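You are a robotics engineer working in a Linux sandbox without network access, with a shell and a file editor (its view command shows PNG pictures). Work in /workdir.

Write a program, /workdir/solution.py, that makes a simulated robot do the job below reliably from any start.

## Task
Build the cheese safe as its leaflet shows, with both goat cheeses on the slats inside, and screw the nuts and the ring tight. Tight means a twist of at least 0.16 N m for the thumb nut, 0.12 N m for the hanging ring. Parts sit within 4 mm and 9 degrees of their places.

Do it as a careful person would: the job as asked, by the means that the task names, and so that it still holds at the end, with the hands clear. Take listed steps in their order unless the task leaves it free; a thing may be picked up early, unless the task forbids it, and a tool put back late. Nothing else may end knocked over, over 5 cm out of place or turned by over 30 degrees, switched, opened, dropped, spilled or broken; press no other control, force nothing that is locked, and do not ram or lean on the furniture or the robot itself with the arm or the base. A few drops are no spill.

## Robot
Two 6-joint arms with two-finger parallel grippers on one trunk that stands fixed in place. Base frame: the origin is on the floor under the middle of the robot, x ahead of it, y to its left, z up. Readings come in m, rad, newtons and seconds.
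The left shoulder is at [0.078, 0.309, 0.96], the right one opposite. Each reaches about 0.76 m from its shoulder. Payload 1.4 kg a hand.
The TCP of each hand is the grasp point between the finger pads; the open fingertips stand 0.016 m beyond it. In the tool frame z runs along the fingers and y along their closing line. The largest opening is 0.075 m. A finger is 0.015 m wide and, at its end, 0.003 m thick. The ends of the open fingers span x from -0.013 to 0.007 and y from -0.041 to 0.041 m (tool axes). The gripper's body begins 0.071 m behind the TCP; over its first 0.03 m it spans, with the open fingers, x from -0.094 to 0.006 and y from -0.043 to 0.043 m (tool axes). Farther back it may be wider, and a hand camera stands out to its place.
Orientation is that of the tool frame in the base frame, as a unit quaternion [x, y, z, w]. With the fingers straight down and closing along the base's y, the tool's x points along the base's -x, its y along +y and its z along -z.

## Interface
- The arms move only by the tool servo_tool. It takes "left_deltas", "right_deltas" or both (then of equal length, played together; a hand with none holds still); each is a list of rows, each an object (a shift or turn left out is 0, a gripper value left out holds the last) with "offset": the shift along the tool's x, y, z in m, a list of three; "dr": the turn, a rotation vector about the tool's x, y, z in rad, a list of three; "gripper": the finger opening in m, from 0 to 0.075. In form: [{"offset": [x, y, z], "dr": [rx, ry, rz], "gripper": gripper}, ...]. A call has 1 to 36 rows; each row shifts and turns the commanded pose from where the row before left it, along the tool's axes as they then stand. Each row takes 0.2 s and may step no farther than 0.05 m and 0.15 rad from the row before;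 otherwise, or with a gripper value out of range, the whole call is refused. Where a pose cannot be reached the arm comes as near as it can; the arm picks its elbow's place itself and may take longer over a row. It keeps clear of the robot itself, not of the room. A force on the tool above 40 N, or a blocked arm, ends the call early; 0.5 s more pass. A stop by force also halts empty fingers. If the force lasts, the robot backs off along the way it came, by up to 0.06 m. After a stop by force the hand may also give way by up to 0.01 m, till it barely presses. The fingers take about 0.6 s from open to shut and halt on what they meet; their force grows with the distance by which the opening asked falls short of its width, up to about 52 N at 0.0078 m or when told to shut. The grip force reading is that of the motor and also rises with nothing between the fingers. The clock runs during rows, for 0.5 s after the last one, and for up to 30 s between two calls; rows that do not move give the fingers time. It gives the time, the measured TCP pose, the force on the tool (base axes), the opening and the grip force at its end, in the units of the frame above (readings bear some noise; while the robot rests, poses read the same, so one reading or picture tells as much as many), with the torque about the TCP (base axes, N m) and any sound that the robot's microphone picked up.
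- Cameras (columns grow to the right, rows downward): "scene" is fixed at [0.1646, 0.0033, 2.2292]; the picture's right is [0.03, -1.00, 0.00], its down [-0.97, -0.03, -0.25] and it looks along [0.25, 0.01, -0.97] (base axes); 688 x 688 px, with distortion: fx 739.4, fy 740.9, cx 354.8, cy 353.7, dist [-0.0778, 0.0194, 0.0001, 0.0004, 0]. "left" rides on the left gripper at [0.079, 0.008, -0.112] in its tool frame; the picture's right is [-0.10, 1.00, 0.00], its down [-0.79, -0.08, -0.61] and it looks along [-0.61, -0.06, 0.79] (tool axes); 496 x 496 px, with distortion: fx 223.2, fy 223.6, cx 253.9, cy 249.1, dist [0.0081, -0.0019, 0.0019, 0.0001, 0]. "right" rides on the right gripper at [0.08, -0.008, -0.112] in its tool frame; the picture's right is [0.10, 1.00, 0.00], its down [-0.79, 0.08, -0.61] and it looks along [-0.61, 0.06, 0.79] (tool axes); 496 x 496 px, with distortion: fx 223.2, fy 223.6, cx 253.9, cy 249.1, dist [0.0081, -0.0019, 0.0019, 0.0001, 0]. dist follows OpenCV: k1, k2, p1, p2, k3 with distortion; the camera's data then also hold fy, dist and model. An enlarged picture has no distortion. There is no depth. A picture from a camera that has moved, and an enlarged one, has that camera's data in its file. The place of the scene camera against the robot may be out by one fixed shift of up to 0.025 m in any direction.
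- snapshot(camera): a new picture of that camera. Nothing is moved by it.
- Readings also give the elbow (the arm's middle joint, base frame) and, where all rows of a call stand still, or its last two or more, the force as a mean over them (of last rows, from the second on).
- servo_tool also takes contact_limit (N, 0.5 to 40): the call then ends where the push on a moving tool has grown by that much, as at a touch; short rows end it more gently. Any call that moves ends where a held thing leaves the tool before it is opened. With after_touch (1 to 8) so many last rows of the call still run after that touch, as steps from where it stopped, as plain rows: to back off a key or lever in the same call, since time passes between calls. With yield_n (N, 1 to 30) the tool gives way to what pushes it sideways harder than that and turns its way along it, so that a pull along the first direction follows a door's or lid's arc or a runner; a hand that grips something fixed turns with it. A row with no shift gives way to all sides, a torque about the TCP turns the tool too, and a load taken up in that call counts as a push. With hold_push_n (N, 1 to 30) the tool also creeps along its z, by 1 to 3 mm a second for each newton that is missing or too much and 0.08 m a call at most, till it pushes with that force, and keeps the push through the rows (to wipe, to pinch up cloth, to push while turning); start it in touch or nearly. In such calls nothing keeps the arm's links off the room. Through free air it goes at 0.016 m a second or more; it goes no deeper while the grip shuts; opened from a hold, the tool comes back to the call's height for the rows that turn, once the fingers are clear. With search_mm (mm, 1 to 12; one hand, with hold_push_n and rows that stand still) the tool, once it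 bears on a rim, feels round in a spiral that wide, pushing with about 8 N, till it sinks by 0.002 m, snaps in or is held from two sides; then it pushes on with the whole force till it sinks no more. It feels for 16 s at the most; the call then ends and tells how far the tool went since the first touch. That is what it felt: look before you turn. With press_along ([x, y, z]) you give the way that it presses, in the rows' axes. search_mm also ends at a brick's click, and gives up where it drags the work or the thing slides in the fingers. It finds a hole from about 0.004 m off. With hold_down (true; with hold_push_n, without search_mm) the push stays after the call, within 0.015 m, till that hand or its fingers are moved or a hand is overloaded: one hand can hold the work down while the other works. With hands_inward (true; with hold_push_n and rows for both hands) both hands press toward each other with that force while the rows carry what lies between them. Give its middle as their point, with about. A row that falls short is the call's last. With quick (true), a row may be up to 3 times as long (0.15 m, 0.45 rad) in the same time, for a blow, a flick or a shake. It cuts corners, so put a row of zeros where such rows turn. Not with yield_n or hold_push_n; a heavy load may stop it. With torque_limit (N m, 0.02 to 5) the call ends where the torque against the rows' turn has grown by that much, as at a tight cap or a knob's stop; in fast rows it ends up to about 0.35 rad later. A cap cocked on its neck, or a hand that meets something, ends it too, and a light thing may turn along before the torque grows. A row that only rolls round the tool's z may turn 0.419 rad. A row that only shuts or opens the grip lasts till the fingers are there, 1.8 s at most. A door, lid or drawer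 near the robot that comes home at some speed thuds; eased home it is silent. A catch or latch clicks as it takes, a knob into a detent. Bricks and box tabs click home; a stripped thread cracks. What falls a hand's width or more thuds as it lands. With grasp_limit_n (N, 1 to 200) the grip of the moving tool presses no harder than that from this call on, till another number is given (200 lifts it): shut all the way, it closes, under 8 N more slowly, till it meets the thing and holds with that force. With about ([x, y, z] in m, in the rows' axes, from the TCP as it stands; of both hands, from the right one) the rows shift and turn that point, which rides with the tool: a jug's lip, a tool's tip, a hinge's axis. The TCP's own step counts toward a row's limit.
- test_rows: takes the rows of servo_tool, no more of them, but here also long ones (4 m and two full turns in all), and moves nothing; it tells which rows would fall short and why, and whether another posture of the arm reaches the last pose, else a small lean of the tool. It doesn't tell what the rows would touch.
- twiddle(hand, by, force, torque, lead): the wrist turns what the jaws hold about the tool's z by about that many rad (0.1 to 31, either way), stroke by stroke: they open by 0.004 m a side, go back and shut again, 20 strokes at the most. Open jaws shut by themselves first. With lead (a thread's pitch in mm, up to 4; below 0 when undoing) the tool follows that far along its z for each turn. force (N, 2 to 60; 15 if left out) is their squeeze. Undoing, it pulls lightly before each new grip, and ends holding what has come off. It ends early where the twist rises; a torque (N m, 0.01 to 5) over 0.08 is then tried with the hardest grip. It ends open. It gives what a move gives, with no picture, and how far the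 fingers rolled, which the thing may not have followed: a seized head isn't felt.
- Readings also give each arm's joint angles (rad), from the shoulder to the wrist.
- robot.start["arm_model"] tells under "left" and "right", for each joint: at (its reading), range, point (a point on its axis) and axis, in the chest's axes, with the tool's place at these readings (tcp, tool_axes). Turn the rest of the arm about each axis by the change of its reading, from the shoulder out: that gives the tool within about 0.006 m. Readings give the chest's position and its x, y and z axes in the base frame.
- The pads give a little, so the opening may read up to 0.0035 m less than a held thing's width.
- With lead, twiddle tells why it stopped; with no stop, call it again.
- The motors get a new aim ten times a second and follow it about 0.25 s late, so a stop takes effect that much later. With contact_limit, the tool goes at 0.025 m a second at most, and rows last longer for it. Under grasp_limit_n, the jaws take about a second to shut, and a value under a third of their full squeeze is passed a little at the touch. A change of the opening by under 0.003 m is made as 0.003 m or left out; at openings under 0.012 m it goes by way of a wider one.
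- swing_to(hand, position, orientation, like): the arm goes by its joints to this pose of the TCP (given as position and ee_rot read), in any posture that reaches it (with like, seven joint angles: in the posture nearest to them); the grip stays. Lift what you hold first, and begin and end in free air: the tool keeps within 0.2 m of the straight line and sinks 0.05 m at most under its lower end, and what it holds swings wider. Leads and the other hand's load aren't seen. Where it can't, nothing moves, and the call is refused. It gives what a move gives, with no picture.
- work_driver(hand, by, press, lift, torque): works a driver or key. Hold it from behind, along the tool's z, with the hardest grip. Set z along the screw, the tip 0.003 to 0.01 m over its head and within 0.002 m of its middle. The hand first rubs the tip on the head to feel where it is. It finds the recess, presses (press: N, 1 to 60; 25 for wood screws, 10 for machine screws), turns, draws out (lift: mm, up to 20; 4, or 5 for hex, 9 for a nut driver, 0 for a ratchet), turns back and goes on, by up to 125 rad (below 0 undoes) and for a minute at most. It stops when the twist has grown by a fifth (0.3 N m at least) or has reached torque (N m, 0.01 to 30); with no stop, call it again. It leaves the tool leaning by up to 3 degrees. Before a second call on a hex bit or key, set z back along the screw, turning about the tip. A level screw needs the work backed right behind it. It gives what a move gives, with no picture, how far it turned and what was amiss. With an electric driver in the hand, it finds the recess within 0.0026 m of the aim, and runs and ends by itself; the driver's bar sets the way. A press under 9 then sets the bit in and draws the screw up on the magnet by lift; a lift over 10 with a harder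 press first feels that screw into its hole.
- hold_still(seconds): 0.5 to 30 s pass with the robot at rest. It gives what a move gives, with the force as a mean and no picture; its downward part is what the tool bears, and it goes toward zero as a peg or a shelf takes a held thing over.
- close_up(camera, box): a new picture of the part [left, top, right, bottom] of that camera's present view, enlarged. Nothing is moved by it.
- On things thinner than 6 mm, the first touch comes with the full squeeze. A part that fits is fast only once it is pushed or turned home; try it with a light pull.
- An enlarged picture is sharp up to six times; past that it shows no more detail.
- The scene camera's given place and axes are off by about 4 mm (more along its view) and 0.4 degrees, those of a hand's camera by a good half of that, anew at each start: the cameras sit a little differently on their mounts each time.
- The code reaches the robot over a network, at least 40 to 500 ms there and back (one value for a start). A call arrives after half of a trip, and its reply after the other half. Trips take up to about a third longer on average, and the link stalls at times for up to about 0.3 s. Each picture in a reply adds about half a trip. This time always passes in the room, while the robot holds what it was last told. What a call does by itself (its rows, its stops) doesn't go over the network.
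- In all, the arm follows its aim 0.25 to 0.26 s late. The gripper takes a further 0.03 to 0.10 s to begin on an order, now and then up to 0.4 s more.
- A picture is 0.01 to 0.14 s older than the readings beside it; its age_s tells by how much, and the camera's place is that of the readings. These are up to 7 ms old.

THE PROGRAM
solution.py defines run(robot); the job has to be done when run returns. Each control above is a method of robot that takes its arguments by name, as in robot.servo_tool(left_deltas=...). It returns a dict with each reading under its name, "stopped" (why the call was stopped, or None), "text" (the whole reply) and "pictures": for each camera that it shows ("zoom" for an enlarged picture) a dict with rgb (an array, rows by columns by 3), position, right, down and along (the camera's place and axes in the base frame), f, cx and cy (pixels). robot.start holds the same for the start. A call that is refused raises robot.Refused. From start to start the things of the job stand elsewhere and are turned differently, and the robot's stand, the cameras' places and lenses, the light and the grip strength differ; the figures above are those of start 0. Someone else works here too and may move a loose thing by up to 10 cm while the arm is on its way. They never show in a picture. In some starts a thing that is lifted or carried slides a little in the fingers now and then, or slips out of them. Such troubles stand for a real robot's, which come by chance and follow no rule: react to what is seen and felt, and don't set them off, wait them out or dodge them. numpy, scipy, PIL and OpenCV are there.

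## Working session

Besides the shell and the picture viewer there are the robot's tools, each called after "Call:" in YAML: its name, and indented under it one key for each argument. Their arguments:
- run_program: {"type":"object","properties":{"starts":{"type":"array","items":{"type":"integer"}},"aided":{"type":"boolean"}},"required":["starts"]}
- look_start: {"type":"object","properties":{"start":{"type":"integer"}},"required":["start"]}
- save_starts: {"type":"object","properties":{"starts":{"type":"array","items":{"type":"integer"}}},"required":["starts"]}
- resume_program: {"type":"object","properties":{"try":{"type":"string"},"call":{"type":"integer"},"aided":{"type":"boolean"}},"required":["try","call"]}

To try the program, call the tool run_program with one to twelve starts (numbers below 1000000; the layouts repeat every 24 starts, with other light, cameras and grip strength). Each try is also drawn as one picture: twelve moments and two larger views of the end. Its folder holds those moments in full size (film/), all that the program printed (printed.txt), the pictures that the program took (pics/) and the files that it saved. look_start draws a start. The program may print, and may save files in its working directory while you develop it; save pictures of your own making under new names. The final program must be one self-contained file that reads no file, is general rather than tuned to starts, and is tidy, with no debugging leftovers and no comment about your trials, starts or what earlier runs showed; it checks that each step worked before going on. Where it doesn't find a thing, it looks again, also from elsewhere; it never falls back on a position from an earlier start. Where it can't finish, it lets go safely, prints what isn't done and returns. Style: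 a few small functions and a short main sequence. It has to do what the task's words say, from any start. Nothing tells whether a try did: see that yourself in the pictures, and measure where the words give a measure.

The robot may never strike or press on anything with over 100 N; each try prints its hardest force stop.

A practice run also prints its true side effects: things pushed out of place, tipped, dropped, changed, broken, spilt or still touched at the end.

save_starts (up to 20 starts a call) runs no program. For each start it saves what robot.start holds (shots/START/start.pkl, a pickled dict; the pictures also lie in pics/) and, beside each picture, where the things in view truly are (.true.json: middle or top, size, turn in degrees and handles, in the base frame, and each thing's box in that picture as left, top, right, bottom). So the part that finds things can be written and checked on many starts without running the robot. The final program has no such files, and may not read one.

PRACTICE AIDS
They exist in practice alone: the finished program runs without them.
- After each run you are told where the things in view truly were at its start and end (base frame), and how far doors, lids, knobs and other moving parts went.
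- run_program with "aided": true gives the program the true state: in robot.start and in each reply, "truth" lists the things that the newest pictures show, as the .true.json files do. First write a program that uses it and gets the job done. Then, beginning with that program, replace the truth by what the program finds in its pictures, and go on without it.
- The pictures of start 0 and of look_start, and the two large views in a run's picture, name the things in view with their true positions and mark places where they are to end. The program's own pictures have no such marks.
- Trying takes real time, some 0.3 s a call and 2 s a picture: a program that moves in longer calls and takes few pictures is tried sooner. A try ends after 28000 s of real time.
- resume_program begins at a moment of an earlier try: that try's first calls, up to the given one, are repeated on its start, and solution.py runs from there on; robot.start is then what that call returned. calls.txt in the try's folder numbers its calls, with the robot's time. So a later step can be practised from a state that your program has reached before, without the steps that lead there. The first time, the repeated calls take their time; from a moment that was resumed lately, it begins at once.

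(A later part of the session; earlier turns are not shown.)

```bash
cd /workdir; cat src/a_geom.py src/b_shapes.py
```

```text
"""Builds the cheese safe: slats, cheeses, posts, panels, roof, thumb nuts and hanging ring.

Every part has a small solid model. The models are fitted to the edges in the pictures, which gives
the true places of the parts and of the hands; grasps and ways are checked against the same models.
Lengths are in m, angles in rad, poses are 4 x 4 matrices in the robot's base frame.
"""
import contextlib
import functools
import itertools
from types import SimpleNamespace

import cv2
import numpy as np
from scipy.linalg import block_diag
from scipy.ndimage import distance_transform_edt
from scipy.sparse.csgraph import dijkstra
from scipy.spatial import ConvexHull, cKDTree
from scipy.spatial.transform import Rotation

MM, DEG = 1e-3, np.pi / 180
EX, EY, EZ = np.eye(3)
TABLE_Z = 0.74
RANDOM = np.random.default_rng(1)


class Failed(Exception):
    """A step did not work."""


# ---------------------------------------------------------------- poses

def vec(*values):
    return np.array(values, float)


def unit(v):
    return v / np.maximum(np.linalg.norm(v, axis=-1, keepdims=True), 1e-12)


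def wrap(angle, period=2 * np.pi):
    return (angle + period / 2) % period - period / 2


def rotation(v):
    return cv2.Rodrigues(np.array(v, float))[0]


def rotvec(R):
    return cv2.Rodrigues(np.array(R, float))[0].ravel()


def pose(p=(0, 0, 0), R=None):
    T = np.eye(4)
    T[:3, 3] = p
    if R is not None:
        T[:3, :3] = R
    return T


def turn(v, about=(0, 0, 0)):
    R = rotation(v)
    return pose(about - R @ about, R)


def flat(x, y, yaw=0.0, z=TABLE_Z):
    return pose((x, y, z), rotation(yaw * EZ))


def inverse(T):
    return np.linalg.inv(T)


def carry(T, points):
    return np.asarray(points) @ T[:3, :3].T + T[:3, 3]


def shifted(T, shift):
    moved = np.array(T)
    moved[..., :3, 3] += shift
    return moved


def yaw_of(T):
    return np.arctan2(T[1, 0] - T[0, 1], T[0, 0] + T[1, 1])


def tilt_of(T):
    return np.arccos(np.clip(T[2, 2], -1, 1))


def difference(A, B):
    """Shift and turn from pose A to pose B, in A's axes."""
    D = inverse(A) @ B
    return np.r_[D[:3, 3], rotvec(D[:3, :3])]


def nudged(T, step):
    return T @ pose(step[:3], rotation(step[3:]))


def between(A, B, share):
    return nudged(A, share * difference(A, B))


def spread(shift_mm, turn_deg):
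    return np.r_[np.ones(3) * shift_mm * MM, np.ones(3) * turn_deg * DEG]


def adjoint(T):
    """Takes a small shift and turn in T's axes to the same motion about the base frame's origin."""
    A = np.zeros((6, 6))
    A[:3, :3] = A[3:, 3:] = T[:3, :3]
    A[:3, 3:] = np.cross(T[:3, 3], T[:3, :3].T).T
    return A


# ---------------------------------------------------------------- what is known, and how well

class Frame:
    """A pose that may ride on another one. Its gain takes its entries in the filter to its own motion."""
    index, gain = None, np.eye(6)

    def __init__(self, local, parent=None):
        self.local, self.parent = local, parent

    @property
    def T(self):
        return self.parent.T @ self.local if self.parent else self.local

    @property
    def p(self):
        return self.T[:3, 3]

    def nudge(self, step):
        self.local = nudged(self.local, step)


class Belief:
    """A Kalman filter over the cameras' mounts, the arms' errors and the places of all parts."""

    def __init__(self):
        self.frames, self.P = [], np.zeros((0, 0))

    def add(self, frame, doubt):
        frame.index = len(self.P) + np.arange(len(doubt))
        self.frames.append(frame)
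        self.P = block_diag(self.P, np.diag(doubt ** 2))
        return frame

    def slope(self, frame):
        """How a frame moves with each entry of the filter."""
        S = np.zeros((6, len(self.P)))
        while frame:
            if frame.index is not None:
                S[:, frame.index] = adjoint(frame.T) @ frame.gain
            frame = frame.parent
        return S

    def nudge(self, step):
        for frame in self.frames:
            frame.nudge(step[frame.index])

    def loosen(self, frame, doubt, axes=np.eye(3)):
        """Adds doubt about a frame, given along the axes named."""
        M = block_diag(*[frame.T[:3, :3].T @ axes] * 2) * doubt
        self.P[np.ix_(frame.index, frame.index)] += M @ M.T

    def fade(self, index, keep, doubt):
        self.P[index] *= np.reshape(keep, (-1, 1))
        self.P[:, index] *= keep
        self.P[index, index] += (1 - np.square(keep)) * doubt ** 2

    def put(self, frame, T, parent, doubt, axes=np.eye(3)):
        """Sets a frame anew and forgets what was known of it."""
        frame.local, frame.parent = inverse(parent.T) @ T if parent else T, parent
        self.fade(frame.index, 0.0, 0.0)
        self.loosen(frame, doubt, axes)

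    def attach(self, frame, parent):
        """Lets a frame ride on another one from now on, and keeps what is known of it."""
        F, T = np.eye(len(self.P)), frame.T
        F[frame.index] = adjoint(inverse(T)) @ (self.slope(frame) - self.slope(parent))
        frame.local, frame.parent = inverse(parent.T) @ T if parent else T, parent
        self.P = F @ self.P @ F.T

    def relabel(self, frame, twist):
        """Turns a frame's axes; the thing itself stays as it is."""
        F = np.eye(len(self.P))
        F[np.ix_(frame.index, frame.index)] = adjoint(inverse(twist))
        frame.local, self.P = frame.local @ twist, F @ self.P @ F.T

    def doubt(self, frame, other, at):
        """The doubt about one frame against another, in the axes of the pose at."""
        S = adjoint(inverse(at)) @ (self.slope(frame) - self.slope(other))
        return np.sqrt(np.abs(np.diag(S @ self.P @ S.T)))

    def state(self):
        return self.P.copy(), [dict(vars(frame)) for frame in self.frames]

    def restore(self, state):
        self.P = state[0].copy()
        for frame, values in zip(self.frames, state[1]):
            vars(frame).update(values)


# ---------------------------------------------------------------- shapes of the parts

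TABLE, BLUE, WOOD, BRASS, CREAM, DARK, PAPER, OTHER = range(8)
SIGNS = (-1, 1)
CORNERS = [vec(x, y, 0) for x, y in ((1, 1), (-1, 1), (-1, -1), (1, -1))]
NOTCHES = vec(-1.5, -0.5, 0.5, 1.5) * 33.4 * MM


class Shape:
    """Convex solids (given in mm), and marks on the edges and outlines that a camera can find."""

    def __init__(self):
        self.blocks, self.drums, self.marks = [], [], []

    def hull(self, corners, colour):
        planes = ConvexHull(np.array(corners) * MM).equations * (1, 1, 1, -1)
        self.blocks.append((np.array(corners) * MM, np.unique(planes.round(6), axis=0), colour))

    def box(self, low, high, colour, edges=True):
        low, high = np.minimum(low, high), np.maximum(low, high)
        planes = np.c_[np.r_[np.eye(3), -np.eye(3)], np.r_[high, -low] * MM]
        self.blocks.append((np.array(list(itertools.product(*zip(low, high)))) * MM, planes, colour))
        if edges:
            (x0, y0, z0), (x1, y1, z1) = low, high
            self.prism([(x0, y0), (x1, y0), (x1, y1), (x0, y1)], z0, z1)

    def prism(self, outline, z0, z1):
        for a, b in zip(outline, outline[1:] + outline[:1]):
            self.line((*a, z0), (*b, z0))
            self.line((*a, z1), (*b, z1))
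            self.line((*a, z0), (*a, z1))

    def line(self, a, b, radius=0.0):
        a, b = vec(*a), vec(*b)
        length = np.linalg.norm(b - a)
        count = int(round(np.sqrt(length) * 1.3)) if length > 4.5 else 0
        for share in (np.arange(count) + 0.75) / (count + 0.5):
            self.mark(a + share * (b - a), unit(b - a), radius)

    def circle(self, middle, size, radius=0.0, axes=(EX, EY)):
        for angle in np.linspace(0, 2 * np.pi, 8 * int(np.ceil(np.sqrt(size) * 0.9)), endpoint=False):
            c, s = np.cos(angle), np.sin(angle)
            self.mark(middle + size * (c * axes[0] + s * axes[1]), c * axes[1] - s * axes[0], radius)

    def mark(self, point, direction, radius):
        """A point on an edge, or with a radius on the axis of a round bar, whose two outlines count."""
        self.marks += [np.r_[point * MM, direction, side * radius * MM] for side in (SIGNS if radius else (0,))]

    def drum(self, x, y, radius, z0, z1, colour, rims=True):
        self.drums.append((vec(x, y, radius, z0, z1) * MM, colour))
        self.line((x, y, z0), (x, y, z1), radius)
        for z in (z0, z1) if rims else ():
            self.circle(vec(x, y, z), radius)

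    def done(self, spacing=6 * MM):
        self.marks = np.array(self.marks).reshape(-1, 7)
        skins = [block_skin(corners, planes, spacing) for corners, planes, _ in self.blocks]
        self.skin = np.vstack(skins + [drum_skin(size, spacing) for size, _ in self.drums])
        self.low, self.high = self.skin.min(0), self.skin.max(0)
        self.middle, self.reach = (self.low + self.high) / 2, np.linalg.norm(self.high - self.low) / 2
        self.corners = self.skin[ConvexHull(self.skin).vertices]
        return self

    def distance(self, points):
        """About how far each point lies outside the shape; never too much."""
        gaps = [(planes[:, :3] @ points.T - planes[:, 3:]).max(0) for _, planes, _ in self.blocks]
        for (x, y, radius, z0, z1), _ in self.drums:
            beyond = np.abs(points[:, 2] - (z0 + z1) / 2) - (z1 - z0) / 2
            gaps.append(np.maximum(np.hypot(points[:, 0] - x, points[:, 1] - y) - radius, beyond))
        return np.min(gaps, 0)

    def cast(self, origin, rays):
        """How far each ray runs till it meets the shape, and the colour there."""
        depth, colours = np.full(len(rays), np.inf), np.full(len(rays), OTHER)
        spans = [(block_span(planes, origin, rays), colour) for _, planes, colour in self.blocks]
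        spans += [(drum_span(size, origin, rays), colour) for size, colour in self.drums]
        for (enter, leave), colour in spans:
            hit = (enter < leave) & (enter > 0) & (enter < depth)
            depth[hit], colours[hit] = enter[hit], colour
        return depth, colours


def steps(low, high, spacing):
    return np.linspace(low, high, int(np.ceil(np.linalg.norm(high - low) / spacing)) + 1)


def block_skin(corners, planes, spacing):
    grid = np.stack(np.meshgrid(*map(steps, corners.min(0), corners.max(0), [spacing] * 3)), -1).reshape(-1, 3)
    depth = (planes[:, 3] - grid @ planes[:, :3].T).min(1)
    return np.r_[corners, grid[(depth > -1e-5) & (depth < 0.55 * spacing)]]


def drum_skin(size, spacing):
    x, y, radius, z0, z1 = size
    rings = [(radius, z) for z in steps(z0, z1, spacing)] + [(r, z1) for r in steps(0, radius, spacing)]
    return np.array([(x + r * np.cos(a), y + r * np.sin(a), z) for r, z in rings for a in steps(0, 2 * np.pi, spacing / max(r, spacing))])


def block_span(planes, origin, rays):
    slope = planes[:, :3] @ rays.T
    run = (planes[:, 3] - planes[:, :3] @ origin)[:, None] / np.where(slope == 0, 1e-12, slope)
    return np.where(slope < 0, run, -np.inf).max(0), np.where(slope >= 0, run, np.inf).min(0)


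def drum_span(size, origin, rays):
    x, y, radius, z0, z1 = size
    off = origin[:2] - (x, y)
    a, b = np.maximum((rays[:, :2] ** 2).sum(1), 1e-12), rays[:, :2] @ off
    half = np.sqrt(np.maximum(b * b - a * (off @ off - radius ** 2), 0))
    caps = (vec(z0, z1) - origin[2])[:, None] / np.where(rays[:, 2] == 0, 1e-12, rays[:, 2])
    return np.maximum((-b - half) / a, caps.min(0)), np.minimum((-b + half) / a, caps.max(0))


def base_shape():
    s = Shape()
    s.box((-98.1, -98.1, 5.4), (98.1, 98.1, 19.4), WOOD)
    for x, y, _ in CORNERS:
        s.box((x * 70, y * 70, 0), (x * 86, y * 86, 5.4), OTHER, edges=False)
        s.drum(x * 78.1, y * 78.1, 2.9, 20, 138, OTHER, rims=False)
        s.circle(vec(x * 78.1, y * 78.1, 139.8), 1.9)
        s.box((x * 92, y * 70, 20), (x * 95, y * 95, 29.7), OTHER, edges=False)
        s.box((x * 70, y * 92, 20), (x * 95, y * 95, 29.7), OTHER, edges=False)
        s.prism([(x * a, y * b) for a, b in ((95, 95), (70, 95), (70, 92), (92, 92), (92, 70), (95, 70))], 20, 29.7)
    ends = [-64] + [y / MM + side * 7.15 for y in NOTCHES for side in SIGNS] + [64]
    for side in SIGNS:
        s.box((side * 37.8, -64, 19.7), (side * 46.4, 64, 26.3), WOOD)
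        for y0, y1 in zip(ends[::2], ends[1::2]):
            s.box((side * 37.8, y0, 26.3), (side * 46.4, y1, 29.6), WOOD)
    return s.done()


def post_shape():
    s = Shape()
    s.box((-13, -13, 0), (13, 13, 100), BLUE, edges=False)
    s.box((7, -4, -0.05), (13.05, 4, 100.05), WOOD, edges=False)
    s.box((-4, 7, -0.05), (4, 13.05, 100.05), WOOD, edges=False)
    s.box((-4, -4, -0.05), (4, 4, 100.05), OTHER, edges=False)
    s.prism([(-13, -13), (13, -13), (13, -4), (7, -4), (7, 4), (13, 4), (13, 13), (4, 13), (4, 7), (-4, 7), (-4, 13), (-13, 13)], 0, 100)
    s.prism([(-4, -4), (4, -4), (4, 4), (-4, 4)], 0, 100)
    return s.done()


def panel_shape(places=((0, 0),)):
    s = Shape()
    for (y, z), side in itertools.product(places, SIGNS):
        s.box((side * 53.3, y - 3, z), (side * 69.5, y + 3, z + 99), WOOD, edges=False)
        s.box((-53.3, y - 3, z + 49.5 + side * 37.1), (53.3, y + 3, z + 49.5 + side * 49.5), WOOD, edges=False)
        for face in (y - 3, y + 3):
            s.line((side * 53.3, face, z + 12.4), (side * 53.3, face, z + 86.6))
            s.line((-53.3, face, z + 49.5 + side * 37.1), (53.3, face, z + 49.5 + side * 37.1))
    for y, z in places:
        s.box((-53.3, y - 0.3, z + 12.4), (53.3, y + 0.3, z + 86.6), OTHER, edges=False)
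        s.prism([(-69.5, y - 3), (69.5, y - 3), (69.5, y + 3), (-69.5, y + 3)], z, z + 99)
    return s


def roof_shape():
    s = Shape()
    s.box((-98.2, -98.2, 0), (98.2, 98.2, 11.9), BLUE)
    s.drum(0, 0, 18.1, 12, 28.8, BLUE, rims=False)
    s.circle(vec(0, 0, 28.8), 17.6)
    s.drum(0, 0, 2.9, 29, 36.5, OTHER, rims=False)
    for corner in CORNERS:
        for z in (0, 11.9):
            s.circle(corner * 78.1 + z * EZ, 3.8)
    return s.done()


def ring_shape():
    s = Shape()
    s.drum(0, 0, 13, 0, 9.5, DARK)
    s.hull([(r * np.cos(a), r * np.sin(a), z) for r, z in ((13, 9.5), (6, 14.6)) for a in np.arange(8) * np.pi / 4], DARK)
    s.circle(vec(0, 0, 30.1), 14.7, 3.05, (EX, EZ))
    for angle in np.arange(16) * np.pi / 8:
        middle = vec(14.7 * np.cos(angle), 0, 30.1 + 14.7 * np.sin(angle))
        s.box(middle - 2.4, middle + 2.4, DARK, edges=False)
    return s.done()


def slat_shape():
    s = Shape()
    s.box((-58, -6, 0), (58, 6, 12), WOOD)
    return s.done()


def cheese_shape():
    s = Shape()
    s.drum(0, 0, 28.2, 6, 26, CREAM, rims=False)
    s.drums.append((vec(0, 0, 27.2, 0, 31.4) * MM, CREAM))
    s.circle(vec(0, 0, 31.4), 27.2)
    s.circle(vec(0, 0, 2.5), 27.3)
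    return s.done()


def peg_shape():
    """The room that a post takes however it is turned."""
    s = Shape()
    s.drum(0, 0, 18, 0, 100, BLUE)
    return s.done()


def nut_shape():
    s = Shape()
    s.drum(0, 0, 12.05, 4.2, 13, BRASS, rims=False)
    s.drum(0, 0, 8, 0, 4.2, BRASS, rims=False)
    s.circle(vec(0, 0, 4.2), 12.05)
    s.circle(vec(0, 0, 13.4), 11.7)
    s.circle(vec(0, 0, 13.8), 3.05)
    return s.done()


def rack_shape(s):
    s.box((-49, -97, 0), (49, 97, 4), WOOD, edges=False)
    ends = [-97] + [y + side * 4 for y, _ in RACK_SLOTS for side in SIGNS] + [97]
    for side, (y0, y1) in itertools.product(SIGNS, zip(ends[::2], ends[1::2])):
        s.box((side * 33, y0, 4), (side * 49, y1, 18), WOOD, edges=False)
    return s


def leaflet_shape():
    s = Shape()
    s.hull([(x + back, y, z) for x, z in ((-77, 0), (78, 268)) for y in (-215, 215) for back in (0, 12)], PAPER)
    s.box((-70, -215, 0), (90, 215, 1), OTHER, edges=False)
    for side in SIGNS:
        s.line((-77, side * 215, 0), (78, side * 215, 268))
    s.line((-77, -215, 0), (-77, 215, 0))
    return s.done(15 * MM)


def block_shape(low, high, spacing=20 * MM):
    s = Shape()
    s.box(low, high, OTHER, edges=False)
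    return s.done(spacing)


@functools.cache
def hand_shape(gap_mm):
    """The gripper in its tool frame, with its camera."""
    s = Shape()
    for side in SIGNS:
        finger = ((7, 0, 16), (-7, 0, 16), (7, 3, 16), (-7, 3, 16), (7, 0, -66), (-82, 0, -66), (7, 28, -66), (-82, 28, -66))
        s.hull([(x, side * (gap_mm / 2 + y), z) for x, y, z in finger], DARK)
    s.box((-94, -50, -98), (8, 50, -66), DARK, edges=False)
    s.drum(-44, 0, 36, -200, -98, DARK, rims=False)
    housing = [vec(80, y, -112) + up * vec(0.79, 0, 0.61) + ahead * vec(-0.61, 0, 0.79)
               for y in (-22, 22) for up in (-21, 21) for ahead in (-25, 1)]
    s.hull(housing, DARK)
    s.hull([(x, y, z) for y in (-15, 15) for x, z in ((-15, -150), (-15, -125), (66, -126), (85, -150))], DARK)
    return s.done(12 * MM)


RACK_SLOTS = [(y, 4) for y in (-75, -25, 25, 75)]
SHAPES = dict(base=base_shape(), post=post_shape(), panel=panel_shape().done(), roof=roof_shape(), ring=ring_shape(), slat=slat_shape(),
              cheese=cheese_shape(), nut=nut_shape(), peg=peg_shape(), leaflet=leaflet_shape(), rack=rack_shape(panel_shape(RACK_SLOTS)).done())
EMPTY_RACK = rack_shape(Shape()).done()
LINKS = [block_shape((-45, -50, -50), (45, 50, 310)), block_shape((-95, -50, -45), (45, 50, 280)), block_shape((-42, -42, -35), (42, 42, 110))]
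CHEST = block_shape((-120, -425, 840), (152, 425, 905))
WHOLE_SAFE = block_shape((-98, -98, 0), (98, 98, 146), 8 * MM)
KEPT_FREE = block_shape((-230, -140, 0), (230, 140, 1), 8 * MM)
FLOOR = block_shape((-1000, -2000, -5), (-18, 2000, 0.1), 1.0)


class Body(Frame):
    """A part, or a piece of the robot, at its present place."""

    def __init__(self, kind, T, parent=None, shape=None):
        super().__init__(T, parent)
        self.kind, self.shape, self.seat = kind, shape or SHAPES[kind], None
        self.merit, self.grooves, self.turns, self.tight = 2.0, np.zeros(4), 0.0, False
```

```bash
cd /workdir; cat src/c_vision.py src/d_arm.py
```

```text
# ---------------------------------------------------------------- pictures

# Log red/green, log blue/green and log brightness against the table's colour: middles and spreads.
COLOUR_MIDDLE = np.array([(0, 0, -0.05), (-0.68, 0.25, 0.05), (-0.11, -0.24, 0.25), (-0.1, -0.7, 0.2), (-0.28, -0.07, 0.8),
                          (-0.31, 0.16, -0.65), (-0.33, 0.17, 0.6)])
COLOUR_SPREAD = np.array([(0.08, 0.06, 0.3), (0.15, 0.1, 0.45), (0.11, 0.08, 0.45), (0.16, 0.2, 0.6), (0.06, 0.07, 0.3),
                          (0.11, 0.1, 0.45), (0.07, 0.07, 0.5)])
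# How well a colour that is seen (row) stands for one that is expected (column): shade and gloss change colours.
ALIKE = np.maximum(np.eye(7, 8), 0.3 * np.outer(np.arange(7) != TABLE, np.arange(8) != TABLE))
ALIKE[[CREAM, WOOD, WOOD], [BRASS, BRASS, CREAM]] = 0.7, 0.5, 0.5


class View:
    """A picture and the camera that took it."""

    def __init__(self, picture, camera):
        self.camera, self.rgb, self.size = camera, picture["rgb"], len(picture["rgb"])
        self.focal = vec(picture["f"], picture.get("fy", picture["f"]))
        self.centre, self.dist = vec(picture["cx"], picture["cy"]) - 0.5, picture.get("dist")
        self.smooth = cv2.GaussianBlur(self.rgb.astype(np.float32), (0, 0), 0.7)

    @property
    def T(self):
        return self.camera.T

    def project(self, points):
        local = carry(inverse(self.T), points)
        x, y = np.moveaxis(local[..., :2] / np.maximum(local[..., 2:], 1e-3), -1, 0)
        if self.dist is not None:
            k1, k2, p1, p2, _ = self.dist
            r2 = np.minimum(x * x + y * y, 4.0)
            gain = 1 + k1 * r2 + k2 * r2 * r2
            x, y = x * gain + 2 * p1 * x * y + p2 * (r2 + 2 * x * x), y * gain + p1 * (r2 + 2 * y * y) + 2 * p2 * x * y
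        return np.stack([x, y], -1) * self.focal + self.centre

    def rays(self, pixels):
        xy = (np.reshape(pixels, (-1, 2)) - self.centre) / self.focal
        if self.dist is not None and len(xy):
            xy = cv2.undistortPoints(xy[:, None], np.eye(3), np.array(self.dist, float))[:, 0]
        return unit(np.c_[xy, np.ones(len(xy))] @ self.T[:3, :3].T)

    def on_level(self, pixels, z):
        origin, rays = self.T[:3, 3], self.rays(pixels)
        return origin + rays * (z - origin[2]) / np.minimum(rays[:, 2:], -1e-3)

    def scale(self, point):
        """Pixels to a metre at this point."""
        return self.focal[0] / max(np.linalg.norm(point - self.T[:3, 3]), 0.08)

    def inside(self, pixels, margin=0):
        return ((pixels > margin) & (pixels < self.size - 1 - margin)).all(-1)

    def sample(self, pixels):
        return cv2.remap(self.smooth, pixels.astype(np.float32), None, cv2.INTER_LINEAR, borderMode=cv2.BORDER_REPLICATE)

    def like(self):
        return self.colours(self.smooth)

    def colours(self, rgb):
        """For each pixel, how much it looks like each of the known colours."""
        r, g, b = np.moveaxis(np.log(rgb + 2.0) - self.camera.white, -1, 0)
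        seen = np.stack([r - g, b - g, (r + g + b) / 3], -1).astype(np.float32)
        far = (((seen[..., None, :] - COLOUR_MIDDLE) / COLOUR_SPREAD) ** 2).sum(-1)
        like = (1 + far / 8) ** -4
        return like / like.sum(-1, keepdims=True) @ ALIKE


def camera_pose(picture):
    R = np.array([picture["right"], picture["down"], picture["along"]]).T
    return pose(picture["position"], Rotation.from_matrix(R).as_matrix())


class Camera(Frame):
    """The scene camera, or one that rides on an arm."""

    def __init__(self, robot, name, arm=None):
        picture = robot.start["pictures"][name]
        self.nominal = (inverse(arm.reading) if arm else np.eye(4)) @ camera_pose(picture)
        super().__init__(self.nominal, arm)
        self.robot, self.name, self.white = robot, name, None
        self.whole = View(picture, self)

    def zoom(self, points, least=0.2):
        """An enlarged picture round these points; least is its smallest share of the whole view."""
        size = self.whole.size
        pixels = np.clip(self.whole.project(np.reshape(points, (-1, 3))), 0, size)
        half = np.clip(np.ptp(pixels, axis=0).max() * 0.55, least * size / 2, size / 2)
        middle = np.clip((pixels.min(0) + pixels.max(0)) / 2, half, size - half)
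        box = [int(edge) for edge in (*(middle - half), *(middle + half))]
        picture = self.robot.close_up(camera=self.name, box=box)["pictures"]["zoom"]
        if self.parent:
            self.parent.locate(camera_pose(picture) @ inverse(self.nominal))
        return View(picture, self)


def cast(bodies, origin, rays):
    """Depth, colour and number of the body that each ray meets first; the table's number is -1."""
    depth = np.where(rays[:, 2] < -1e-3, (TABLE_Z - origin[2]) / np.minimum(rays[:, 2], -1e-3), np.inf)
    on_top = (np.abs(origin[:2] + rays[:, :2] * np.minimum(depth, 9)[:, None]) < (1.0, 0.8)).all(1)
    colours, owners = np.where(on_top & np.isfinite(depth), TABLE, OTHER), np.full(len(rays), -1)
    for number, body in enumerate(bodies):
        T = body.T
        way = carry(T, body.shape.middle) - origin
        near = np.flatnonzero(way @ way - np.maximum(rays @ way, 0) ** 2 < body.shape.reach ** 2)
        if len(near):
            run, colour = body.shape.cast(carry(inverse(T), origin), rays[near] @ T[:3, :3])
            first = run < depth[near]
            depth[near[first]], colours[near[first]], owners[near[first]] = run[first], colour[first], number
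    return depth, colours, owners


def render(view, bodies, step, low=(0, 0), high=(np.inf, np.inf)):
    """Pixels on a grid, with the depth, colour and body that the models put there."""
    pixels = np.stack(np.meshgrid(*[np.arange(max(a, 0) + step / 2, min(b, view.size - 1), step) for a, b in zip(low, high)]), -1)
    return (pixels, *(a.reshape(pixels.shape[:2]) for a in cast(bodies, view.T[:3, 3], view.rays(pixels))))


def outline(view, body, marks):
    """Places and directions of a body's edge marks, as this camera sees them."""
    T = body.T
    points, directions = carry(T, marks[:, :3]), marks[:, 3:6] @ T[:3, :3].T
    return points + marks[:, 6:] * unit(np.cross(directions, points - view.T[:3, 3])), directions


def visible_marks(view, body, bodies):
    """The marks of a body that nothing hides, with their pixels, normals and the colours on either side."""
    origin = view.T[:3, 3]
    points, directions = outline(view, body, body.shape.marks)
    pixels = view.project(points)
    along = view.project(points + MM * directions) - pixels
    run = np.linalg.norm(points - origin, axis=1)
    keep = view.inside(pixels, 4) & ((points - origin) @ view.T[:3, 2] > 0.03)
    keep &= np.linalg.norm(along, axis=1) > 0.25 * MM * view.focal[0] / run
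    numbers, pixels, normals = np.flatnonzero(keep), pixels[keep], unit(along[keep]) @ [[0, 1], [-1, 0]]
    aside = max(1.5, view.focal[0] / 500) * normals
    rays = np.r_[unit(points[keep] - origin), view.rays(np.r_[pixels - aside, pixels + aside])]
    depth, colours, owners = (a.reshape(3, -1) for a in cast(bodies, origin, rays))
    slack = 1.2 * MM + np.abs(body.shape.marks[numbers, 6]) * 0.7
    robot = np.array([b.kind == "robot" for b in bodies] + [False])
    keep = (depth[0] > run[keep] - slack) & ~(robot[owners] & (depth < run[keep] + 0.01)).any(0)
    return numbers[keep], pixels[keep], normals[keep], colours[1:, keep].T


def find_edges(view, pixels, normals, sides, reach):
    """For each expected edge: how far along its normal the picture has it, and how clearly."""
    steps = np.arange(-int(reach) - 3, int(reach) + 4.0)
    line = pixels[:, None] + steps[:, None] * normals[:, None]
    along = (normals @ [[0, 1], [-1, 0]])[:, None] * 1.5
    rgb = (view.sample(line - along) + view.sample(line) + view.sample(line + along)) / 3
    slope = np.linalg.norm(rgb[:, 2:] - rgb[:, :-2], axis=-1)
    contrast = slope[:, 1:-1] / (rgb[:, 2:-2].mean(-1) + 25)
    like, rows = view.colours(rgb), np.arange(len(pixels))
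    first, second = like[rows, :, sides[:, 0]], like[rows, :, sides[:, 1]]
    first_drop, second_rise = first[:, :-4] - first[:, 4:], second[:, 4:] - second[:, :-4]
    fits = np.where((sides[:, :1] == sides[:, 1:]), 0.35 * (first[:, :-4] + first[:, 4:]),
                    0.1 + np.maximum(first_drop, second_rise) * 0.6 + np.minimum(first_drop, second_rise) * 0.3)
    fits = np.where((sides == OTHER).any(1)[:, None], np.maximum(fits, 0.5), fits)
    peak = (slope[:, 1:-1] >= slope[:, :-2]) & (slope[:, 1:-1] > slope[:, 2:])
    clear = peak * np.maximum(fits, 0) * contrast ** 2 / (contrast ** 2 + 0.12 ** 2)
    best = (clear * np.exp(-0.6 * (steps[2:-2] / reach) ** 2)).argmax(1)
    before, top, after = (slope[rows, best + k] for k in range(3))
    return steps[best + 2] + np.clip(0.5 * (before - after) / np.minimum(before - 2 * top + after, -1e-6), -0.5, 0.5), clear[rows, best]


def match(view, body, bodies, reach):
    """Pairs a body's visible edges with edges in the picture, no farther off than reach."""
    numbers, pixels, normals, sides = visible_marks(view, body, bodies)
    if len(numbers) < 6:
        return None
    scale = view.scale(carry(body.T, body.shape.marks[numbers, :3].mean(0)))
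    reach = np.clip(reach * scale, 2, 40)
    offsets, clear = find_edges(view, pixels, normals, sides, reach)
    return SimpleNamespace(view=view, body=body, marks=body.shape.marks[numbers], normals=normals,
                           found=pixels + offsets[:, None] * normals, clear=clear, reach=reach, scale=scale)


def misfit(pair):
    points, _ = outline(pair.view, pair.body, pair.marks)
    return points, ((pair.view.project(points) - pair.found) * pair.normals).sum(1)


def normal_equations(belief, pairs):
    H, b = np.zeros_like(belief.P), np.zeros(len(belief.P))
    for pair in pairs:
        (points, error), camera = misfit(pair), pair.view.T
        local = carry(inverse(camera), points)
        across = pair.normals * pair.view.focal / local[:, 2:]
        slope = np.c_[across, -(across * local[:, :2]).sum(1) / local[:, 2]] @ camera[:3, :3].T
        J, S = np.c_[slope, np.cross(points, slope)], belief.slope(pair.body) - belief.slope(pair.view.camera)
        weight = pair.clear / (1 + (error / (0.3 * pair.reach)) ** 2) ** 2
        weight *= min(1, 3 / np.sqrt(len(error))) / (0.4 ** 2 + (0.2 * MM * pair.scale) ** 2)
        H, b = H + S.T @ (J.T @ (J * weight[:, None])) @ S, b + S.T @ (J.T @ (weight * error))
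    return H, b


def in_view(view, body):
    middle = carry(body.T, body.shape.middle)
    ahead = (middle - view.T[:3, 3]) @ view.T[:3, 2] > -body.shape.reach
    return ahead and len(body.shape.marks) and view.inside(view.project(carry(body.T, body.shape.marks[::3, :3]))).any()


def stray(belief, view, body):
    """How far from their expected places a body's edges may lie, across the line of sight."""
    doubt = belief.doubt(body, view.camera, pose(carry(body.T, body.shape.middle), view.T[:3, :3]))
    return 2.2 * np.hypot(doubt[:2].max(), doubt[3:].max() * body.shape.reach)


def fit(belief, views, targets, bodies, reach=None, first_step=None):
    """Corrects all that is believed till the targets' edges lie on the pictures' edges."""
    moved = np.zeros(len(belief.P)) if first_step is None else first_step
    belief.nudge(moved)
    seen = [(view, body, reach or min(stray(belief, view, body), 0.012)) for view in views for body in targets if in_view(view, body)]
    farthest = max([far for _, _, far in seen], default=0)
    for share in (1, 0.8, 0.5, 0.3, 0.15, 0) if farthest > 4 * MM else (1, 0.5, 0):
        pairs = [pair for view, body, far in seen if (pair := match(view, body, bodies, MM + share * far))]
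        for _ in range(3):
            H, b = normal_equations(belief, pairs)
            P = np.linalg.solve(np.eye(len(H)) + belief.P @ H, belief.P)
            step = P @ (H @ moved - b) - moved
            belief.nudge(step)
            moved = moved + step
    belief.P = (P + P.T) / 2
    return pairs


def agreement(pairs, body=None):
    """The share of the expected edges that was found in place, and their number."""
    good = [np.minimum(pair.clear / 0.25, 1) * (np.abs(misfit(pair)[1]) < max(1.0, 0.6 * MM * pair.scale))
            for pair in pairs if body in (None, pair.body)]
    return (np.concatenate(good).mean(), sum(map(len, good))) if good else (0.0, 0)


def table_white(view, bodies):
    """The camera's colour of the table, against which all other colours are judged."""
    pixels, depth, colours, _ = render(view, bodies, view.size / 60)
    spots = view.on_level(pixels, TABLE_Z).reshape(*depth.shape, 3)
    near = (colours == TABLE) & (np.abs(spots[..., :2] - (0.6, 0)) < (0.25, 0.55)).all(-1)
    seen = np.log(view.sample(pixels)[near] + 2)
    reddest = seen[:, 0] - seen[:, 1] + 0.5 * (seen[:, 2] - seen[:, 1])
    return np.median(seen[reddest > np.percentile(reddest, 80) - 0.12], 0)


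def coloured_points(view, bodies, targets):
    """Points on and round the targets, but not at their very outline: their expected colours, and which are on the targets."""
    corners = np.clip(view.project(np.vstack([carry(body.T, body.shape.corners) for body in targets])), 0, view.size)
    step = max(np.sqrt(np.prod(np.ptp(corners, axis=0))) / 45, 2)
    pixels, depth, colours, owners = render(view, bodies, step, corners.min(0) - 5 * step, corners.max(0) + 5 * step)
    wanted = np.isin(owners, [bodies.index(body) for body in targets])
    if not wanted.any():
        return np.zeros((0, 3)), np.zeros(0, int), np.zeros(0, bool)
    off_outline = step * (distance_transform_edt(wanted) + distance_transform_edt(~wanted) - 0.5)
    keep = (off_outline > 2.5) & (wanted | (off_outline < 5 * step))
    keep &= (colours != OTHER) & ~np.array([body.kind == "robot" for body in bodies] + [False])[owners]
    return view.T[:3, 3] + view.rays(pixels[keep]) * depth[keep, None], colours[keep], wanted[keep]


def likeness(view, body, bodies):
    """How well the colours on and round a body fit the picture; None if too little of it can be seen."""
    points, colours, on = coloured_points(view, bodies, [body])
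    if on.sum() < 25:
        return None
    like = view.colours(view.sample(view.project(points)[None]))[0, np.arange(len(points)), colours]
    return min(like[side].mean() for side in (on, ~on) if side.any())


def merit(pairs, views, body, bodies):
    """From 0 to 2: how well a body's edges and colours fit the pictures; None if it is hidden."""
    share, count = agreement(pairs, body)
    likes = [like for view in views if (like := likeness(view, body, bodies)) is not None]
    return share + max(likes) if likes and count >= 10 else None


def read_grooves(belief, view, post, bodies):
    """Gathers on which faces a post is grooved, by where it isn't blue. Tells whether its model had to be turned."""
    spots = [(13, z) for z in range(12, 90, 15)] + [(10, -0.1), (10, 100.1)] * 2
    probes = np.array([[(x, y, z) for y in (0, -8.5, 8.5)] for x, z in spots]) * MM
    points = np.array([carry(post.T @ turn(k * np.pi / 2 * EZ), probes) for k in range(4)]).reshape(-1, 3)
    origin, pixels = view.T[:3, 3], view.project(points)
    seen = view.inside(pixels, 3) & (cast(bodies, origin, unit(points - origin))[0] > np.linalg.norm(points - origin, axis=1) - MM)
    blue = view.colours(view.sample(pixels[None]))[0, :, BLUE].reshape(4, -1, 3)
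    flanks, pixels = blue[..., 1:].min(-1), pixels.reshape(4, -1, 3, 2)
    weight = seen.reshape(4, -1, 3).all(-1) * np.clip(np.linalg.norm(pixels[:, :, 1] - pixels[:, :, 2], axis=-1) / 15 - 0.6, 0, 1)
    post.grooves = 0.9 * post.grooves + (weight * (flanks > 0.35) * np.clip(0.7 * flanks - blue[..., 0], -0.25, 0.25)).sum(1)
    first = (post.grooves + np.roll(post.grooves, -1) + (0.05, 0, 0, 0)).argmax()
    post.grooves = np.roll(post.grooves, -first)
    belief.relabel(post, turn(first * np.pi / 2 * EZ))
    return first != 0


def colour_fit(view, targets, bodies, cells=124):
    """A function that tells, for small motions of the targets, how well their colours would then fit the picture."""
    points, colours, _ = coloured_points(view, bodies, targets)
    like = view.colours(cv2.resize(view.smooth, (cells, cells), interpolation=cv2.INTER_AREA))
    like[render(view, [body for body in bodies if body.kind == "robot"], view.size / cells)[3] >= 0] = 0.3

    def score(motions):
        pixels = view.project(points + motions[:, None, :3] + np.cross(motions[:, None, 3:], points))
        x, y = np.clip(np.moveaxis(pixels, -1, 0) * cells / view.size, 0, cells - 1).astype(int)
        return np.where(view.inside(pixels), like[y, x, colours], 0.3).mean(1)

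    return score if len(points) >= 20 else None


def rough_step(belief, views, targets, bodies, alone=False):
    """A first correction, from draws of what may be, that brings the colours in the pictures into place."""
    fits = [score for view in views if (score := colour_fit(view, targets, bodies))]
    if not fits:
        return np.zeros(len(belief.P))
    S = belief.slope(targets[0]) - belief.slope(None if alone else views[0].camera)
    root = np.linalg.cholesky(S @ belief.P @ S.T + 1e-12 * np.eye(6))
    draws = RANDOM.normal(size=(900, 6)) * 1.3
    for _ in range(4):
        scores = np.mean([score(draws @ root.T) for score in fits], 0) - 0.001 * (draws ** 2).sum(1)
        best = draws[np.argsort(-scores)[:12]]
        draws = np.r_[best, RANDOM.multivariate_normal(best[:4].mean(0), np.cov(best.T), 250)]
    return belief.P @ S.T @ np.linalg.solve(root.T, best[0])


# ---------------------------------------------------------------- arms

JOINT_LOW, JOINT_HIGH = vec(-2.4, -1.2, 0.4, -1.48, -1.42, -1.99), vec(2.4, 2.0, 2.9, 1.48, 1.42, 1.99)
JOINT_AXES = (2, 1, 1, 1, 0, 2)
JOINT_SHIFTS = [(0, 0, 0), (0.02, 0, 0), (0, 0, 0.264), (-0.06, 0, 0.245), (0, 0, 0.074), (0, 0, 0)]
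WRIST_TO_TCP = vec(0.044, 0, 0.1663)
LINK_MASSES = vec(0, 0, 0.9, 0.5, 0.6, 0.8)
# Each joint may read wrong by a fixed angle, by a share of its angle, by its load and by its play.
JOINT_DOUBT = np.repeat(vec(2.0, 0.6, 0.25, 0.13), 6) * DEG
MIDDLE_POSTURE = vec(0, 0.6, 1.3, 0.8, 0, 0)


def joint_frames(shoulder, q):
    """The frames behind the six joints, and the tool's; q may be a stack of postures."""
    frames, T = [], pose(shoulder)
    for angle, axis, shift in zip(np.moveaxis(q, -1, 0), JOINT_AXES, JOINT_SHIFTS):
        step, a, b = np.tile(pose(shift), (*np.shape(angle), 1, 1)), (axis + 1) % 3, (axis + 2) % 3
        step[..., a, a] = step[..., b, b] = np.cos(angle)
        step[..., b, a], step[..., a, b] = np.sin(angle), -np.sin(angle)
        frames.append(T := T @ step)
    return frames + [T @ pose(WRIST_TO_TCP)]


def joint_angles(shoulder, T):
    """The posture for each tool pose; where it is too far, the elbow comes out straight."""
    x, y, z = np.moveaxis(T[..., :3, 3] - T[..., :3, :3] @ WRIST_TO_TCP - shoulder, -1, 0)
    swivel = np.arctan2(y, x)
    c, s = np.cos(swivel)[..., None], np.sin(swivel)[..., None]
    ahead, aside = c * T[..., 0, :3] + s * T[..., 1, :3], c * T[..., 1, :3] - s * T[..., 0, :3]
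    pitch = np.arctan2(ahead[..., 2], T[..., 2, 2])
    out, up = np.hypot(x, y) - 0.02 - 0.074 * np.sin(pitch), z - 0.074 * np.cos(pitch)
    upper, fore = 0.264, np.hypot(0.06, 0.245)
    bend = np.arccos(np.clip((out ** 2 + up ** 2 - upper ** 2 - fore ** 2) / (2 * upper * fore), -1, 1))
    lift, elbow = np.arctan2(out, up) - np.arctan2(fore * np.sin(bend), upper + fore * np.cos(bend)), bend + np.arctan2(0.06, 0.245)
    return np.stack([swivel, lift, elbow, wrap(pitch - lift - elbow), -np.arcsin(np.clip(aside[..., 2], -1, 1)),
                     np.arctan2(aside[..., 0], aside[..., 1])], -1)


def leeway(q):
    """How far a posture is from the nearest end of a joint; below zero it can't be taken."""
    return np.minimum(q - JOINT_LOW, JOINT_HIGH - q).min(-1)


def heading_pose(p, heading, pitch):
    """The tool at p, leaning by pitch from straight down towards the heading."""
    return pose(p, rotation(heading * EZ) @ rotation((np.pi - pitch) * EY))


class Arm(Frame):
    """One arm. As a frame it is the true pose of the tool, which the filter tells from the read one."""

    def __init__(self, robot, name, belief):
        super().__init__(np.eye(4))
        self.robot, self.name, self.belief = robot, name, belief
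        self.side = 1 if name == "left" else -1
        self.shoulder, self.errors, self.read_q = vec(0.06, 0.3 * self.side, 0.96), np.zeros(24), None
        self.hand, self.held = Body("robot", np.eye(4), self, hand_shape(75)), None
        self.links = [Body("robot", np.eye(4), shape=shape) for shape in LINKS]
        self.bodies, self.park, self.width = self.links + [self.hand], vec(1.7 * self.side, -0.1, 1.55, 1.2, 0, 0), None
        belief.add(self, JOINT_DOUBT)
        self.read(robot.start)
        self.aim, self.errand, self.mishaps = self.reading, None, []
        self.camera = belief.add(Camera(robot, name, self), spread(2.2, 0.25))

    @property
    def parked(self):
        return np.abs(self.q - self.park).max() < 0.2

    @property
    def has_lost(self):
        return self.held is not None and self.gap < max(self.width - 6 * MM, 2 * MM)

    def tool(self, q):
        return joint_frames(self.shoulder, q)[-1]

    def posture(self, T):
        return joint_angles(self.shoulder, T)

    def error_terms(self, q):
        """The joints' axes and places, and how the joints' errors follow from the filter's entries."""
        frames = joint_frames(self.shoulder, q)
        axes, places = np.array([T[:3, k] for T, k in zip(frames, JOINT_AXES)]), np.array([T[:3, 3] for T in frames[:6]])
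        masses = np.r_[places[:5], [carry(frames[6], (-0.035, 0, -0.1))]]
        loads = [np.cross(LINK_MASSES[k:] @ (masses[k:] - places[k]), -9.81 * EZ) @ axes[k] for k in range(6)]
        return axes, places, np.hstack([np.eye(6), np.diag(q - MIDDLE_POSTURE), np.diag(loads), np.eye(6)])

    def read(self, reply):
        self.gap, self.force = reply[self.name + "_finger_gap"], vec(*reply.get(self.name + "_mean force", reply[self.name + "_wrist_force"]))
        self.twist = reply[self.name + "_wrist_torque"][2]
        self.hand.shape = hand_shape(round(self.gap / MM))
        self.locate(pose(reply[self.name + "_position"], Rotation.from_quat(reply[self.name + "_ee_rot"]).as_matrix()))

    def locate(self, reading):
        """Takes in a new reading of the tool's pose. What was known of the joints' play fades as they move."""
        q = self.posture(reading)
        if self.read_q is not None:
            travel = np.abs(q - self.read_q)
            keep = np.exp(-(travel + 0.2 * travel.sum()) / 0.1)
            self.belief.fade(self.index[18:], keep, JOINT_DOUBT[18:])
            self.errors = self.errors * np.r_[np.ones(18), keep]
        self.reading, self.read_q, self.terms = reading, q, self.error_terms(q)
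        self.nudge(0)

    def nudge(self, step):
        axes, places, terms = self.terms
        self.errors = self.errors + step
        self.q = self.read_q + terms @ self.errors
        frames = joint_frames(self.shoulder, self.q)
        self.local = frames[-1]
        self.gain = adjoint(inverse(self.local)) @ np.c_[np.cross(places, axes), axes].T @ terms
        for link, T in zip(self.links, frames[1:4]):
            link.local = T

    def rows(self, postures, speed=1.0, since=None):
        """Rows that take the true tool through these postures, from where the rows before have left its aim."""
        rows, last_q = [], self.q if since is None else since
        for q in postures:
            tools = self.tool(np.linspace(last_q, q, 7))
            lengths = np.array([np.linalg.norm(difference(A, B).reshape(2, 3), axis=1) for A, B in zip(tools, tools[1:])])
            for true_q in np.linspace(last_q, q, int((lengths.max(0) * 6 / (0.04, 0.125)).max() / speed) + 2)[1:]:
                goal = self.tool(true_q - self.error_terms(true_q)[2] @ self.errors)
                step, self.aim = difference(self.aim, goal), goal
                count = int((np.linalg.norm(step.reshape(2, 3), axis=1) / (0.049, 0.148)).max()) + 1
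                rows += [dict(offset=(step[:3] @ rotation(step[3:] * k / count) / count).tolist(), dr=(step[3:] / count).tolist()) for k in range(count)]
            last_q = q
        return rows

    def line(self, goal, start=None, spacing=0.02):
        """Postures along the straight line to a tool pose."""
        start = self.T if start is None else start
        shift, twist = np.linalg.norm(difference(start, goal).reshape(2, 3), axis=1)
        shares = np.linspace(0, 1, int(max(shift / spacing, twist / 0.12)) + 2)[1:]
        return self.posture(np.array([between(start, goal, share) for share in shares]))
```

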